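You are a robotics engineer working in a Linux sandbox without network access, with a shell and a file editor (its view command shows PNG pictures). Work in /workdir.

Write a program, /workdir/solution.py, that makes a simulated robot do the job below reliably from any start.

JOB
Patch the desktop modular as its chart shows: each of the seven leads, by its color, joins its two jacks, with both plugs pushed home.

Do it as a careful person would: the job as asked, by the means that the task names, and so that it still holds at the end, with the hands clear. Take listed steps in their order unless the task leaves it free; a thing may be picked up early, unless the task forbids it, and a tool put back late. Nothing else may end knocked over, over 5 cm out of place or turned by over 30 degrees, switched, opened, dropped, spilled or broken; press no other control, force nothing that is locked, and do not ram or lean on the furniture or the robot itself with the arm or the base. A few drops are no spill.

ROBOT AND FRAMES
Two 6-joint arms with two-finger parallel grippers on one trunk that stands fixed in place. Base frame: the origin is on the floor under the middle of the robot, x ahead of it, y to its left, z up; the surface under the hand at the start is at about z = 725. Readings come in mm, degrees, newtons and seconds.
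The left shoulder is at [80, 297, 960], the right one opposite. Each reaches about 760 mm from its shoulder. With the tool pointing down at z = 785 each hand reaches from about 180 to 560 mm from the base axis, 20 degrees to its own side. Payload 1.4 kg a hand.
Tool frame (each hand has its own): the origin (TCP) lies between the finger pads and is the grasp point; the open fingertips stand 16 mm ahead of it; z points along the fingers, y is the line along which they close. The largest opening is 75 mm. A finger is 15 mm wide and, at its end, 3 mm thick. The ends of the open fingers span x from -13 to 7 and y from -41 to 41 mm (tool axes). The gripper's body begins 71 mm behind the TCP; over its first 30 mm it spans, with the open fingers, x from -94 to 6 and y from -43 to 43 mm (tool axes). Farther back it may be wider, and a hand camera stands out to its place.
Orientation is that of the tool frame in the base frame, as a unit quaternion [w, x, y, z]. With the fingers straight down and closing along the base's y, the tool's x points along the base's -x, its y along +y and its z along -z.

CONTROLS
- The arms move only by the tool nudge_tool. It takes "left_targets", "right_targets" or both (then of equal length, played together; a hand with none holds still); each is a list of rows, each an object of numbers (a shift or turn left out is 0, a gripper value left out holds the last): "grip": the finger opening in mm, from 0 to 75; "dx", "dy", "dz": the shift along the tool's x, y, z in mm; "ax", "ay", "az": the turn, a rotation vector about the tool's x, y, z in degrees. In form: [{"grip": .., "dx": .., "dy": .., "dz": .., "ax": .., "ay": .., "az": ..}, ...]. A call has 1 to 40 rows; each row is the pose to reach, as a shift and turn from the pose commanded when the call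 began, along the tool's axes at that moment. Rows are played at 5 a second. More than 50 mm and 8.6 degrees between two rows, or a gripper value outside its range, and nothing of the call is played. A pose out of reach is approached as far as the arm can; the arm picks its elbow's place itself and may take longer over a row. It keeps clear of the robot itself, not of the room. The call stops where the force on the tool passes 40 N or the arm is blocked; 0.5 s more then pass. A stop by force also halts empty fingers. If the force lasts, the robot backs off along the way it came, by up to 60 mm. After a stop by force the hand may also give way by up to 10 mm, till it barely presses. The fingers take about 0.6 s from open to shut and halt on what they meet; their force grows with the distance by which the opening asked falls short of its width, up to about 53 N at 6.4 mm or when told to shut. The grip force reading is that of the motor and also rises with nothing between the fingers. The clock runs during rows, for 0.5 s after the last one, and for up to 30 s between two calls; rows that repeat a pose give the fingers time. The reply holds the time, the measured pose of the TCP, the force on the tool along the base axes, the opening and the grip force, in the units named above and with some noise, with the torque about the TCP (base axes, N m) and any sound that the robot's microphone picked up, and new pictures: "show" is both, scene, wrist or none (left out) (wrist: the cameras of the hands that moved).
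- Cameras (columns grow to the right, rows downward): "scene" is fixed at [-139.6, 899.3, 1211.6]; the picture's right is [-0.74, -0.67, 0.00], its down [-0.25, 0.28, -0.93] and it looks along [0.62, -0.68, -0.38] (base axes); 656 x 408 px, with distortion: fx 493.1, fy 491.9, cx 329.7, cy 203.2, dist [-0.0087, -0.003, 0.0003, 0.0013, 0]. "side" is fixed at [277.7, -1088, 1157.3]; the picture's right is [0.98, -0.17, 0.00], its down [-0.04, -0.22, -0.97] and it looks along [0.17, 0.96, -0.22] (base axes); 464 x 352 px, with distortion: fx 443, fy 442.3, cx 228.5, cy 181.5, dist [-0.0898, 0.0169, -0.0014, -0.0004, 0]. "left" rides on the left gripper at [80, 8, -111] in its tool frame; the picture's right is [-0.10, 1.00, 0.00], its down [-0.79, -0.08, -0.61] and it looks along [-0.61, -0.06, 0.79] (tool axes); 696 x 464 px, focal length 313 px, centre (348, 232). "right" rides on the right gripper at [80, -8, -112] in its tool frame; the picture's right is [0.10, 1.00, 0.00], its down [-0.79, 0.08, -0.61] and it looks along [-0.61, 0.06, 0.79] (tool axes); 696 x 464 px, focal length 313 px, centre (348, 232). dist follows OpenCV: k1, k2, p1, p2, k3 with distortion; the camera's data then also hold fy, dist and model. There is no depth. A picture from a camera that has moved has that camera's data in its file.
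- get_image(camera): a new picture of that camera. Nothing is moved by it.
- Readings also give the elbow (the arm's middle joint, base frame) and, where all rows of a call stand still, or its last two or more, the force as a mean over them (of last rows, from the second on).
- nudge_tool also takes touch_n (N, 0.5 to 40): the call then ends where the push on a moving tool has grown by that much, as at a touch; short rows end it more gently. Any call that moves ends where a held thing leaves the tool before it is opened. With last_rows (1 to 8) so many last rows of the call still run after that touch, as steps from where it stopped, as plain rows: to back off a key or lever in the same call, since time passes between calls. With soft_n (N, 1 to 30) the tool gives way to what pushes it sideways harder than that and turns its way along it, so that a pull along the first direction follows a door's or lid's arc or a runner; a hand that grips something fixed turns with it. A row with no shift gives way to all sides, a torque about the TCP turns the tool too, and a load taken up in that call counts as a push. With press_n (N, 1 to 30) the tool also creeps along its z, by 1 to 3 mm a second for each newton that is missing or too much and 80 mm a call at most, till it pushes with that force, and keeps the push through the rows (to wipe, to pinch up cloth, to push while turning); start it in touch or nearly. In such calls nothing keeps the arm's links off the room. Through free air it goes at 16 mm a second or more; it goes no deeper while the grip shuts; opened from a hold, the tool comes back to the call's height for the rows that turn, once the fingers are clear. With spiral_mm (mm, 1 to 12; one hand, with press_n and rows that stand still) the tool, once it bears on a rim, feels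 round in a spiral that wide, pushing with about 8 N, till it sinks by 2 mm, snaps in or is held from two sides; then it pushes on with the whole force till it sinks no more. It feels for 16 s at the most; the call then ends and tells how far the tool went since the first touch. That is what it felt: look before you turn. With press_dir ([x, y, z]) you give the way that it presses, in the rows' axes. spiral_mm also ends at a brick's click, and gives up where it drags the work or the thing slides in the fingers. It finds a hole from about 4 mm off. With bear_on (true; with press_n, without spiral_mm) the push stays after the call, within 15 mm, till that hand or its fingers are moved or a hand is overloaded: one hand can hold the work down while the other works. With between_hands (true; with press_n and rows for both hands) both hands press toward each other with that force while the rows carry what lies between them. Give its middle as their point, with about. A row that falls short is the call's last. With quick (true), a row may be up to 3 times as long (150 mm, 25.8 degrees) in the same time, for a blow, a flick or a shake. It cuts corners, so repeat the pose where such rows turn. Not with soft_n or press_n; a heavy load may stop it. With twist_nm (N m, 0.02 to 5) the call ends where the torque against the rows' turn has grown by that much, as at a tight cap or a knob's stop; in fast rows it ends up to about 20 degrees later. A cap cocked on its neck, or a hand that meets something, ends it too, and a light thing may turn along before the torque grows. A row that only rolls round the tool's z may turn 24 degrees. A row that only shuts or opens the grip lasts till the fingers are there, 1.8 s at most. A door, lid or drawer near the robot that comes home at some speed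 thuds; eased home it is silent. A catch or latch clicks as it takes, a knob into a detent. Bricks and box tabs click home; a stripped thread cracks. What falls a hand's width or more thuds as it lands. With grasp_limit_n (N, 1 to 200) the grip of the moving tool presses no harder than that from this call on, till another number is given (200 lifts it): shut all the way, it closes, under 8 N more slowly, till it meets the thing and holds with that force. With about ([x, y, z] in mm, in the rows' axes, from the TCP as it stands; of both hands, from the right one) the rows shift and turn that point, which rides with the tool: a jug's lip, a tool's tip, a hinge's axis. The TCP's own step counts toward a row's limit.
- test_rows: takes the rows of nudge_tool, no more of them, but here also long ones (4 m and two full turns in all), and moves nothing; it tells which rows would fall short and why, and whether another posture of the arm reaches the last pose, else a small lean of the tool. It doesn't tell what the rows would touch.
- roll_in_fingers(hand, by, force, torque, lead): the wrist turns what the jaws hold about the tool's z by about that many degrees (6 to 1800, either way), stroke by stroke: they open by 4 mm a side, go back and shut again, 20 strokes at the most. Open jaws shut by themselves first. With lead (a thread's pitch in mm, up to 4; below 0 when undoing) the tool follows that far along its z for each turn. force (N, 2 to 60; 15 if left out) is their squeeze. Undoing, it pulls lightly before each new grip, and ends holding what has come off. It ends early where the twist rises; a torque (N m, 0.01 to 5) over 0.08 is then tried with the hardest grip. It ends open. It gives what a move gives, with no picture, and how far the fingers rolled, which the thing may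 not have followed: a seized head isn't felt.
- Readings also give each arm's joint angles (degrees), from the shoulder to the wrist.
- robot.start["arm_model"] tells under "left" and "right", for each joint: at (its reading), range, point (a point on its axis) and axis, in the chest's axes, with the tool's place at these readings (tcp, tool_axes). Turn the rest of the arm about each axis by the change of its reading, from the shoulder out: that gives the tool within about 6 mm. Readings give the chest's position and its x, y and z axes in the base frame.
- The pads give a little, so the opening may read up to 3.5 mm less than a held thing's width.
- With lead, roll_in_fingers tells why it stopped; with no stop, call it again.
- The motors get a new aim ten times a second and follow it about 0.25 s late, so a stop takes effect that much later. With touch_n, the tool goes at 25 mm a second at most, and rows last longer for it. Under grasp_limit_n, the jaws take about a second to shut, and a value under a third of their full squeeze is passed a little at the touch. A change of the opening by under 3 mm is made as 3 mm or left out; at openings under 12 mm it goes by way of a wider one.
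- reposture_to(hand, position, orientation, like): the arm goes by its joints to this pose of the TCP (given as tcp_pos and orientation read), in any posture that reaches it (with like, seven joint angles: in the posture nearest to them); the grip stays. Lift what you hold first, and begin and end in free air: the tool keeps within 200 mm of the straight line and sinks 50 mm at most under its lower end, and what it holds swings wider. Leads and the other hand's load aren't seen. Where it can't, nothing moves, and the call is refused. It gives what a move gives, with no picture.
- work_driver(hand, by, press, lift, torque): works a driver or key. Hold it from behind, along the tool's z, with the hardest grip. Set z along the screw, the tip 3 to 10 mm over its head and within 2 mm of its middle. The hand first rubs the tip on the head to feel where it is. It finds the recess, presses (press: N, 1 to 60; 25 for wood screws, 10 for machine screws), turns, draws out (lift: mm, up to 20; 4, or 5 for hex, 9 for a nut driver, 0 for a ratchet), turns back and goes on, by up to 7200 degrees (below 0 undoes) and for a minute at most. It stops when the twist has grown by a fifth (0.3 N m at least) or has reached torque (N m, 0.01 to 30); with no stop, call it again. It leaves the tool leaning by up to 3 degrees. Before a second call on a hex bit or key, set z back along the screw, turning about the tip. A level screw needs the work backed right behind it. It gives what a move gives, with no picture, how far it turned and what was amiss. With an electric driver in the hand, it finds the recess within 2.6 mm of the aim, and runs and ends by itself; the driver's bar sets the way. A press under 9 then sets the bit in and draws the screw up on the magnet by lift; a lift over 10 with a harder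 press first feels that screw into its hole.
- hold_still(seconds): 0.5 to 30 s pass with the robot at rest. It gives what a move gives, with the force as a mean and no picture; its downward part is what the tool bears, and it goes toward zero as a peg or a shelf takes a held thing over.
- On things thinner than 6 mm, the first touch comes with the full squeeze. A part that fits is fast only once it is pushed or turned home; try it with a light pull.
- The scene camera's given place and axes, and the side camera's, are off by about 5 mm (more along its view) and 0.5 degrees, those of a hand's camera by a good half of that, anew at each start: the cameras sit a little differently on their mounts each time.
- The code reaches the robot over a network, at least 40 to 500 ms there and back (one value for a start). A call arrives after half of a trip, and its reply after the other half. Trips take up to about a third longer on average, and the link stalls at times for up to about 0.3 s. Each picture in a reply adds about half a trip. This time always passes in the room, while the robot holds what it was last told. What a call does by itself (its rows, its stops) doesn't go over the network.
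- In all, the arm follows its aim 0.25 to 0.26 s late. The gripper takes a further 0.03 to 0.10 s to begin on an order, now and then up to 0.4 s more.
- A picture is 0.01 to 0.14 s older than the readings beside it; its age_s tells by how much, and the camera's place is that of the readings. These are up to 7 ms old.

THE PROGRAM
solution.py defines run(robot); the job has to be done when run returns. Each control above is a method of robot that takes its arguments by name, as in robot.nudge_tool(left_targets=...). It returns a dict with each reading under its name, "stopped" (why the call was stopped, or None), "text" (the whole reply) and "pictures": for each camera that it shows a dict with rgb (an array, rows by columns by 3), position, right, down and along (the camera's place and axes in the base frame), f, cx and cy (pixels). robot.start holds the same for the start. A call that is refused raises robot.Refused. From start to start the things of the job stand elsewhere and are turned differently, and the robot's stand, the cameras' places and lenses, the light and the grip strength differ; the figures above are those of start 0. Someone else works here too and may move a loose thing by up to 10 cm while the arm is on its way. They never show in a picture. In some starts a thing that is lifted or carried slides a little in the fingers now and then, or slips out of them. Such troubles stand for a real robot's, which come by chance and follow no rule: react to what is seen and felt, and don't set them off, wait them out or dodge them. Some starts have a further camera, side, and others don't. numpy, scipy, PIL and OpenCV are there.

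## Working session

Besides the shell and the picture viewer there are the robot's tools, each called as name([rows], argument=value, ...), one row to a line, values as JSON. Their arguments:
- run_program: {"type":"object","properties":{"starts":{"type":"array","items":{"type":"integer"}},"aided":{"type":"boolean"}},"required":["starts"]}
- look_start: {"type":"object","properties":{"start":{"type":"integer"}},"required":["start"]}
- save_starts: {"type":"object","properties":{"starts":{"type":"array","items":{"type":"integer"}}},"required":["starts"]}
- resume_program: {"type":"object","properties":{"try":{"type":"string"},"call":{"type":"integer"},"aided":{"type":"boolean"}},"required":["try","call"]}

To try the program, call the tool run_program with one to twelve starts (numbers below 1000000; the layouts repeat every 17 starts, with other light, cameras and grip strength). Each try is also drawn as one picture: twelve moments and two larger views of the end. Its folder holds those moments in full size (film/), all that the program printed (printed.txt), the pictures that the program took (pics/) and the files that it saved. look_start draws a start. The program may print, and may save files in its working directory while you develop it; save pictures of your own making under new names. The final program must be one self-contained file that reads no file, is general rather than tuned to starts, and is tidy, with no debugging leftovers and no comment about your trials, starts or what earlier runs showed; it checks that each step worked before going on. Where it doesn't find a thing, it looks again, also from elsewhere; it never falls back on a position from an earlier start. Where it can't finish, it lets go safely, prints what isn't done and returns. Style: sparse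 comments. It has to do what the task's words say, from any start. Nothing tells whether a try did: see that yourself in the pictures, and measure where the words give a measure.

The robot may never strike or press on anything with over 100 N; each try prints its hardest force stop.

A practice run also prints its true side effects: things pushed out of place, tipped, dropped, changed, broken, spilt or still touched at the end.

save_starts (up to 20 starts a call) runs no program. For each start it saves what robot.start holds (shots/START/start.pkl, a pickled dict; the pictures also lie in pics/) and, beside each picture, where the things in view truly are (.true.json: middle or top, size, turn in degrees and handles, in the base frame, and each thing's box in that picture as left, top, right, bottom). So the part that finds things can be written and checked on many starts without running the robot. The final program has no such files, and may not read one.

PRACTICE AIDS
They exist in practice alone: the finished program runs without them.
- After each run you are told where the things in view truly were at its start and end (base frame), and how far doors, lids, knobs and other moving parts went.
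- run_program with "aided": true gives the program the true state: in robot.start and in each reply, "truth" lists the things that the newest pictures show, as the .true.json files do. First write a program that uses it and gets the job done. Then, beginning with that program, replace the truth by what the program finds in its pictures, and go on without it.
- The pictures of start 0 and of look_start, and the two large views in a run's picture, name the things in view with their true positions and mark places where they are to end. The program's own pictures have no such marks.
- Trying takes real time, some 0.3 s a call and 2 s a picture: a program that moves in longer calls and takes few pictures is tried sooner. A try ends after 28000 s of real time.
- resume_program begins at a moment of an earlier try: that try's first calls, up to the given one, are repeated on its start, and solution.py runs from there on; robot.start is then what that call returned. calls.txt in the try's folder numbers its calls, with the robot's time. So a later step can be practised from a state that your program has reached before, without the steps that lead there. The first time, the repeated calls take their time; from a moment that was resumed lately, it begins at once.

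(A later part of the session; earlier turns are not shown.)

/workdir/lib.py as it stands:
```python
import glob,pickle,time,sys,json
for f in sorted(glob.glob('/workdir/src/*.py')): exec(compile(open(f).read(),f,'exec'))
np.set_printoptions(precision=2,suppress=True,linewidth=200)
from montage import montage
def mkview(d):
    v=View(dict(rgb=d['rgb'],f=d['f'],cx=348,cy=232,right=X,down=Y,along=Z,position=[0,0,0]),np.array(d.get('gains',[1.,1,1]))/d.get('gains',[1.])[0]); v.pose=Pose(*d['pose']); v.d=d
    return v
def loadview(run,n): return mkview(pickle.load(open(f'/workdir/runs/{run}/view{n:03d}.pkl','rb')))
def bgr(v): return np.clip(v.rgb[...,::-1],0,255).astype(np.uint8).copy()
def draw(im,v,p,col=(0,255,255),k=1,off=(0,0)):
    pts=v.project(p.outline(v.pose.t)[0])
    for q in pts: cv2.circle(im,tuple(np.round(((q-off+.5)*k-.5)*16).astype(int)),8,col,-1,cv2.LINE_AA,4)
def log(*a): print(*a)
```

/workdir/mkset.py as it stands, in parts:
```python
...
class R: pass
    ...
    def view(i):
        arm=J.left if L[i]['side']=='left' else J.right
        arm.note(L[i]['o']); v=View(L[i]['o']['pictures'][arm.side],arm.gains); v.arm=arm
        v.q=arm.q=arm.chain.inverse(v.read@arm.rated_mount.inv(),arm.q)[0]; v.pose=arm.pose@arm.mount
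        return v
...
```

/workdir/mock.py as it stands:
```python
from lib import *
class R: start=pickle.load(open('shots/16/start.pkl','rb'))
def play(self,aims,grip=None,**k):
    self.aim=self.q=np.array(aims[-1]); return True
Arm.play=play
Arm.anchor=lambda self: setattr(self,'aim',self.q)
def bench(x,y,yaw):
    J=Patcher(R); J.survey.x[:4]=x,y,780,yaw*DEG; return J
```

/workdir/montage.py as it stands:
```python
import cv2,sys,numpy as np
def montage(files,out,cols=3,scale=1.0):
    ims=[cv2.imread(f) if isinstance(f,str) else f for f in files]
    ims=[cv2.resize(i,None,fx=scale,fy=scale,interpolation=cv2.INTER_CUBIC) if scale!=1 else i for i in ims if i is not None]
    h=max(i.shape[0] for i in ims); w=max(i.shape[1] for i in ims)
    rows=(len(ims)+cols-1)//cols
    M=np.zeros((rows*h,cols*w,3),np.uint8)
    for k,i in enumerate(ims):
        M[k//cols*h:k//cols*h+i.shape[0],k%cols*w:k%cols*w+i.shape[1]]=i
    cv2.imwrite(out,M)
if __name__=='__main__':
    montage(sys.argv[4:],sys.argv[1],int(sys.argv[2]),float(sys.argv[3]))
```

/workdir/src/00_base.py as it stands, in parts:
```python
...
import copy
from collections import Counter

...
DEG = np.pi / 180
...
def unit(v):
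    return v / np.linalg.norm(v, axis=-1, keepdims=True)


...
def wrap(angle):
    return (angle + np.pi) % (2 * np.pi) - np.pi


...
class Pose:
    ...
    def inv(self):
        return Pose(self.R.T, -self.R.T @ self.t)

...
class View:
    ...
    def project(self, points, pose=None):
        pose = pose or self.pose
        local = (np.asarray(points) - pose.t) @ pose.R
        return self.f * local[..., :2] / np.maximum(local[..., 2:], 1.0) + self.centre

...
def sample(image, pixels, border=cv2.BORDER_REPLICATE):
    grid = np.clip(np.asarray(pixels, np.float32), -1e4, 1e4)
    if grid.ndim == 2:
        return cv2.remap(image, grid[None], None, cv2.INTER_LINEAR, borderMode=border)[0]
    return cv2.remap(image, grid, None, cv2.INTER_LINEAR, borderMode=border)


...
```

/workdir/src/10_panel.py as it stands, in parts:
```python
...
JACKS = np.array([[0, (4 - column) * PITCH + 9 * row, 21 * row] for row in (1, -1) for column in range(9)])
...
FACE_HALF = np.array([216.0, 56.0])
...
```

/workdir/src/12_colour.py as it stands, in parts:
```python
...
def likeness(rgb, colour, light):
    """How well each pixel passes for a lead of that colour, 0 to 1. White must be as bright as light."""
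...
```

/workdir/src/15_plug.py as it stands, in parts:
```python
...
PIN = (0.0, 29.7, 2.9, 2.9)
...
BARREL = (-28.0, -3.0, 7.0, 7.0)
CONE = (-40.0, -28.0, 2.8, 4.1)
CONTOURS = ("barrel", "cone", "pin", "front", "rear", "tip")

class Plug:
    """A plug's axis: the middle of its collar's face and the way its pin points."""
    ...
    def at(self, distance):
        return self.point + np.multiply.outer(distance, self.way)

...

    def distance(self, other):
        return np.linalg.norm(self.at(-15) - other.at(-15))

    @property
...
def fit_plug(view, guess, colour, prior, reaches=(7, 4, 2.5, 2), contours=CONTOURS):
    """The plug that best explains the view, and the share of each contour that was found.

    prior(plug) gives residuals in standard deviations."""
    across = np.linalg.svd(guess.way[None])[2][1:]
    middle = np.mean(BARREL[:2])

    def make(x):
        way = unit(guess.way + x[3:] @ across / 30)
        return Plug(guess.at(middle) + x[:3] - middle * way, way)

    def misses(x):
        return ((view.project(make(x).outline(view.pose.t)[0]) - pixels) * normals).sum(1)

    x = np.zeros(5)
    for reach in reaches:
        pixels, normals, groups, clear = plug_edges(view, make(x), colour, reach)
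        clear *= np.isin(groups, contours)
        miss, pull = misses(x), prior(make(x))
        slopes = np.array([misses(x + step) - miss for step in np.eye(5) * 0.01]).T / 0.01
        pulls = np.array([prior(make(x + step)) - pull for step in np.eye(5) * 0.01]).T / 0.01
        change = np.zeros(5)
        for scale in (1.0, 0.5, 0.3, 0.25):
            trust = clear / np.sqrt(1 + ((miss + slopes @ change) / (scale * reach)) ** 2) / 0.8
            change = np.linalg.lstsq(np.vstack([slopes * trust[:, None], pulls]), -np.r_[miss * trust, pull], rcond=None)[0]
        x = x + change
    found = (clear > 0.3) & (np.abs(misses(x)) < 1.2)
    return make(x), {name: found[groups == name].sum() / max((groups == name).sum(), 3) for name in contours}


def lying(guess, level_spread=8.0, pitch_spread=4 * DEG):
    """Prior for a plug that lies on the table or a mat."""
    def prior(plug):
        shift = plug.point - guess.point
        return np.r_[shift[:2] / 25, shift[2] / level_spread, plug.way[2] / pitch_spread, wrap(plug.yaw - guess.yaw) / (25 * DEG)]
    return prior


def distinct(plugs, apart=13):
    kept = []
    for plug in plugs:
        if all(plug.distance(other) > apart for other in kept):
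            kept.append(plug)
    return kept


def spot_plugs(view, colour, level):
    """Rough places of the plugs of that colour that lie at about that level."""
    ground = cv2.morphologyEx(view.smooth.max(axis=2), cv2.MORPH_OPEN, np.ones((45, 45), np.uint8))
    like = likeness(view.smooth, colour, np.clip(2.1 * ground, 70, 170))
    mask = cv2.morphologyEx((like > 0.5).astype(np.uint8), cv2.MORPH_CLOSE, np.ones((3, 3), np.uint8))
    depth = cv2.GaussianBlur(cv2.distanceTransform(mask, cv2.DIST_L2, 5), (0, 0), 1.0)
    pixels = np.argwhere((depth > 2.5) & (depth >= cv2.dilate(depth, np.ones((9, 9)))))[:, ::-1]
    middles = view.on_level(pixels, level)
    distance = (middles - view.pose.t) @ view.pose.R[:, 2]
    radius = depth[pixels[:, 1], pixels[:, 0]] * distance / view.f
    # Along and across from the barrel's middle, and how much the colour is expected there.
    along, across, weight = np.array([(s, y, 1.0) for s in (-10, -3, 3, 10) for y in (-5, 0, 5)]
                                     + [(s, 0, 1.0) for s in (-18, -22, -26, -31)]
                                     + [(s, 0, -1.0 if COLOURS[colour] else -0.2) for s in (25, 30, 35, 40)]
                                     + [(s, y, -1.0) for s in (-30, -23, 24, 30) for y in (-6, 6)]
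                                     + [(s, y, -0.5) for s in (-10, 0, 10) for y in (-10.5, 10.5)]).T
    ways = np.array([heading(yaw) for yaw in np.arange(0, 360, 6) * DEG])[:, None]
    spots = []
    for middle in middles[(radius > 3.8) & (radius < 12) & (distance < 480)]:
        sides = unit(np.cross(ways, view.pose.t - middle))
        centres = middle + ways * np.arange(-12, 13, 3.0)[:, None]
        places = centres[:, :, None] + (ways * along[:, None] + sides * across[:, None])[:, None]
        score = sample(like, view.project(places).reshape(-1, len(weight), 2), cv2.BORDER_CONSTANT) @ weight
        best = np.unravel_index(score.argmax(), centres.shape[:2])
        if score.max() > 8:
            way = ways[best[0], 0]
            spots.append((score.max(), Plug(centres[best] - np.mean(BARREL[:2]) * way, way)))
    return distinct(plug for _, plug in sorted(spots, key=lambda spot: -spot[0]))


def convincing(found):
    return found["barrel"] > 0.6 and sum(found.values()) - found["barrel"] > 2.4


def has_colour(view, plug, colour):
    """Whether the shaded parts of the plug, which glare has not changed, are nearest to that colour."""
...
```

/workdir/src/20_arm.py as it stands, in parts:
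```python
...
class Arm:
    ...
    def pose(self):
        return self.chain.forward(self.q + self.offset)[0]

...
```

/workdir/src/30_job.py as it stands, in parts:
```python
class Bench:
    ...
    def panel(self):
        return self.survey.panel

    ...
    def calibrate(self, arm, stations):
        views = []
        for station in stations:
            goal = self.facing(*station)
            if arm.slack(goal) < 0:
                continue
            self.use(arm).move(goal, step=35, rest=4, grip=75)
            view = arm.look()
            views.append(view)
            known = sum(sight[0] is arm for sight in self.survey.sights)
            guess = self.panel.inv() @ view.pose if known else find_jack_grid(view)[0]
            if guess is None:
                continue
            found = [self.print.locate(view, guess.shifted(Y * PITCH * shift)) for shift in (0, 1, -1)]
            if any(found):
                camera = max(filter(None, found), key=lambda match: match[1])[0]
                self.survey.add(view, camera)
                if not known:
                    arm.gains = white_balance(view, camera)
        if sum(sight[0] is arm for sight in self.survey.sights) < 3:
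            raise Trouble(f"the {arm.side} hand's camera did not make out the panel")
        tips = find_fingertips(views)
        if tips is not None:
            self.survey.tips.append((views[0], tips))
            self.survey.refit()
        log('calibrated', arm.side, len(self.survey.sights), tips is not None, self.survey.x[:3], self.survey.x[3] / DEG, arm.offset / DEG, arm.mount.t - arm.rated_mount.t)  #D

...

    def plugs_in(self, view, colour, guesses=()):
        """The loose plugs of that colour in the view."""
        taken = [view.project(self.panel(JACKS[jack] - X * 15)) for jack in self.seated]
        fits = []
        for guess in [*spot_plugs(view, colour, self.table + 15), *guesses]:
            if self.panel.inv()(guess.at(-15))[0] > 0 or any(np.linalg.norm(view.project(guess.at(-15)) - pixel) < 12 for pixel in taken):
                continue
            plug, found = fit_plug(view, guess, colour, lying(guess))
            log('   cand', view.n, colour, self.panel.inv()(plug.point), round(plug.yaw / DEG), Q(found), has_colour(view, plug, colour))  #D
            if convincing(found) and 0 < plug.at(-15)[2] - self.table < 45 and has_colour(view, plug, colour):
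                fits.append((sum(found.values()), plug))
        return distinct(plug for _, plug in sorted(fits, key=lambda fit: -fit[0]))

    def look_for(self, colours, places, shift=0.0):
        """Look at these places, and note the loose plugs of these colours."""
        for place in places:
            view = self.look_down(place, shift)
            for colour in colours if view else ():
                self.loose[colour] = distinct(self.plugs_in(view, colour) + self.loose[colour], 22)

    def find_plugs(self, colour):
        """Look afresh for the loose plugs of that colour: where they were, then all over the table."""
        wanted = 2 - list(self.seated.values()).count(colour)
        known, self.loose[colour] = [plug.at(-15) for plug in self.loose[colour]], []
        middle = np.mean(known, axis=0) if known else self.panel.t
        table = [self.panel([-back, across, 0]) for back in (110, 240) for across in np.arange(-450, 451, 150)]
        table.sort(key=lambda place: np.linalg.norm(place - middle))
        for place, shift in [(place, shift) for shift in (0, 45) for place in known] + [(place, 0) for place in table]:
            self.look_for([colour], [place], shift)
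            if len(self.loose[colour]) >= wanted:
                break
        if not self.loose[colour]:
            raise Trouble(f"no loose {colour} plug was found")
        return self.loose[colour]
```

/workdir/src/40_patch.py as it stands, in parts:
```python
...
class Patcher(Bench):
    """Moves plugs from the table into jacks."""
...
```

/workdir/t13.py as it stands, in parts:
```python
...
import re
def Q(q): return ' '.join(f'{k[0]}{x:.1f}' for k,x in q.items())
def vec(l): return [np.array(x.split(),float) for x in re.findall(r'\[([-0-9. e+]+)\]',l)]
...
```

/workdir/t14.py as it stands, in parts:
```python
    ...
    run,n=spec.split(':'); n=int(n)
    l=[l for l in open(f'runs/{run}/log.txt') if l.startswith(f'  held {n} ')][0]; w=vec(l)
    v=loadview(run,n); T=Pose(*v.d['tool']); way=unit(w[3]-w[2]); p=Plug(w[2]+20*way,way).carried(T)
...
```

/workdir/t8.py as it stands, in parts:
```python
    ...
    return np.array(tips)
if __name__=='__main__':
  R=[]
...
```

```bash
cd /workdir; cat > t16.py <<'E'
from lib import *
import re
def vec(l): return [np.array(x.split(),float) for x in re.findall(r'\[([-0-9. e+]+)\]',l)]
D=[]
for f in sorted(glob.glob('runs/01[23]_start*/log.txt')):
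    first=None
    for l in open(f):
        if l.startswith('  closed'): first=None; k=0
        if l.startswith('  held'):
            v=vec(l); p=Plug(v[2],v[3]-v[2])
            if first is None: first=p
            elif k==0:
                k=1; d=p.point-first.point; up=np.cross(first.way,Y)
                D.append((d@first.way,d@up,(np.arcsin(p.way[2])-np.arcsin(first.way[2]))/DEG))
                if abs(D[-1][0])>1.2 or abs(D[-1][1])>1.2 or abs(D[-1][2])>3: print(f[5:17],l.split()[1:3],np.array(D[-1]),l.split()[-3:])
D=np.array(D); print(len(D),D.mean(0),D.std(0))
E
python3 t16.py; grep -l "left the tool" runs/*/log.txt
```

```text
013_start106 ['58', '12.4'] [ 1.32 -0.44  0.47] ['f0.6', 'r0.8', 't0.9']
86 [ 0.14 -0.18 -0.28] [0.37 0.25 0.59]
runs/013_start103/log.txt
runs/013_start104/log.txt
```

```bash
cd /workdir; cp -r src src_013; python3 - <<'E'
def sub(f,a,b):
    s=open(f).read(); assert s.count(a)==1,(f,a,s.count(a)); open(f,'w').write(s.replace(a,b))
sub('src/00_base.py','from collections import Counter','from collections import Counter, namedtuple\nfrom itertools import product')
s=open('src/15_plug.py').read()
a=s.index('def lying('); b=s.index('def distinct(')
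s=s[:a]+'''def lying(guess, table):
    """Prior for a plug that lies on the table or on something there."""
    def prior(plug):
        shift = plug.point - guess.point
        sunk = table + np.array([BARREL[2], BARREL[3], PIN[3]]) - plug.at(np.array([BARREL[0], 0, PIN[1]]))[:, 2]
        return np.r_[shift / [25, 25, 8], plug.way[2] / (4 * DEG), wrap(plug.yaw - guess.yaw) / (25 * DEG), sunk.clip(0)]
    return prior


def cord_ahead(view, plug, colour):
    """How far the lead's colour goes on from the barrel in the plug's own way, 0 to 1."""
    side, reach = unit(np.cross(plug.way, view.pose.t - plug.point)), np.arange(30, 64, 3.0)
    light = 0.75 * np.median(sample(view.smooth, view.project(plug.at(np.arange(-25, -5)))).max(axis=1))
    points = plug.at(reach + MIDDLE)[:, None] + np.multiply.outer(np.outer(0.3 * reach - 5, np.linspace(-1, 1, 21)), side)
    like = likeness(sample(view.smooth, view.project(points), cv2.BORDER_CONSTANT), colour, light)
    return like.max(axis=1).mean()


'''+s[b:]
s=s.replace('CONTOURS = (','MIDDLE = np.mean(BARREL[:2])\nCONTOURS = (')
s=s.replace('    middle = np.mean(BARREL[:2])\n','').replace('Plug(guess.at(middle) + x[:3] - middle * way, way)','Plug(guess.at(MIDDLE) + x[:3] - MIDDLE * way, way)').replace('np.mean(BARREL[:2]) * way','MIDDLE * way')
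s=s.replace('''    def distance(self, other):
        return np.linalg.norm(self.at(-15) - other.at(-15))
''','''    def reversed(self):
        return Plug(self.at(2 * MIDDLE), -self.way)

    def distance(self, other):
        return np.linalg.norm(self.at(MIDDLE) - other.at(MIDDLE))
''')
open('src/15_plug.py','w').write(s)
s=open('src/30_job.py').read()
a=s.index('    def plugs_in('); b=s.index('    def look_for(')
s=s[:a]+'''    def plugs_in(self, view, colour, guesses=()):
        """The loose plugs of that colour in the view."""
        taken = [view.project(self.panel(JACKS[jack] - X * out)) for jack in self.seated if self.seated[jack] == colour for out in (15, 28)]
        fits = []
        for spot in [*spot_plugs(view, colour, self.table + 15), *guesses]:
            middle = spot.at(MIDDLE)
            x, y, _ = self.panel.inv()(middle)
            if x > 0 and abs(y) < FACE_HALF[0] + 30 or any(np.linalg.norm(view.project(middle) - pixel) < 10 for pixel in taken):
                continue
            for guess in (spot, spot.reversed()):
                plug, found = fit_plug(view, guess, colour, lying(guess, self.table))
                cord = cord_ahead(view, plug.reversed(), colour) - cord_ahead(view, plug, colour)
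                if found["barrel"] > 0.5: log('   cand', view.n, colour, self.panel.inv()(plug.point), round(plug.yaw / DEG), Q(found), round(cord, 2), has_colour(view, plug, colour))  #D
                if convincing(found) and cord > -0.15 and plug.at(MIDDLE)[2] < self.table + 50 and has_colour(view, plug, colour):
                    fits.append((sum(found.values()) + 3 * cord + 0.3 * plug.way[0], plug))
        return distinct(plug for _, plug in sorted(fits, key=lambda fit: -fit[0]))

'''+s[b:]
s=s.replace('plug.at(-15) for plug in self.loose[colour]','plug.at(MIDDLE) for plug in self.loose[colour]').replace('if known else self.panel.t','if known else (self.picked_at or self.panel).t')
open('src/30_job.py','w').write(s)
E
cat > t17.py <<'E'
# regression of plugs_in on logged views
from mock import *
import re,sys
def Q(q): return ' '.join(f'{k[0]}{x:.1f}' for k,x in q.items())
import builtins; G=Patcher.plugs_in.__globals__; G['Q']=Q; G['log']=(print if '-v' in sys.argv else lambda *a:0)
def vec(l): return [np.array(x.split(),float) for x in re.findall(r'\[([-0-9. e+]+)\]',l)]
def benchfor(run):
    c=[l for l in open(f'runs/{run}/log.txt') if l.startswith('calibrated')][-1]
    J=bench(0,0,float(c.split(']')[1].split()[0])); J.survey.x[:3]=vec(c)[0]; return J
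if __name__=='__main__':
  for spec in sys.argv[1:]:
    if spec[0]=='-': continue
    run,ns,c=spec.split(':'); run=run.replace('_','_start'); J=benchfor(run)
    for n in ns.split(','):
        v=loadview(run,int(n)); v.n=n
        print(run,n,c,[(J.panel.inv()(p.point).round().tolist(),round(p.yaw/DEG),round(p.way[2]/DEG)) for p in J.plugs_in(v,c)])
E
python3 t17.py 013_101:81,87,88:white 013_103:38,39:orange 013_106:70,71,72:white 013_104:50,51,52:white 013_105:63,118,120:white 013_102:142,144,146:blue 013_104:159,167:blue 013_103:17,153:yellow
```

```text
013_start101 81 white []
013_start101 87 white [([-89.0, -306.0, -39.0], -55, -1)]
013_start101 88 white [([-86.0, -309.0, -38.0], -54, -1)]
013_start103 38 orange [([4.0, -56.0, -27.0], -11, -1), ([-32.0, -61.0, -43.0], 8, 1)]
013_start103 39 orange [([-30.0, -64.0, -46.0], 3, 0)]
013_start106 70 white [([-99.0, -291.0, -37.0], 1, -2), ([-97.0, -328.0, -37.0], 1, -2)]
013_start106 71 white [([-97.0, -293.0, -38.0], 1, -3), ([-91.0, -329.0, -40.0], 1, -6)]
013_start106 72 white [([-97.0, -292.0, -38.0], 1, -3), ([-96.0, -328.0, -38.0], 1, -3)]
013_start104 50 white []
013_start104 51 white []
013_start104 52 white [([-125.0, -259.0, -36.0], -46, -1)]
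013_start105 63 white [([-96.0, -296.0, -37.0], -46, 1)]
013_start105 118 white [([-31.0, -219.0, -47.0], -28, -9)]
013_start105 120 white [([-31.0, -216.0, -47.0], -27, -10)]
013_start102 142 blue [([-30.0, -118.0, -49.0], -10, -5)]
013_start102 144 blue [([-35.0, -123.0, -49.0], -20, -7)]
013_start102 146 blue [([-38.0, -128.0, -49.0], -24, -5)]
013_start104 159 blue [([-37.0, -120.0, -48.0], -16, -1)]
013_start104 167 blue [([-43.0, -118.0, -49.0], -20, -5)]
013_start103 17 yellow []
013_start103 153 yellow [([-41.0, -381.0, -35.0], -1, -2), ([-37.0, -417.0, -33.0], -1, -2)]
```

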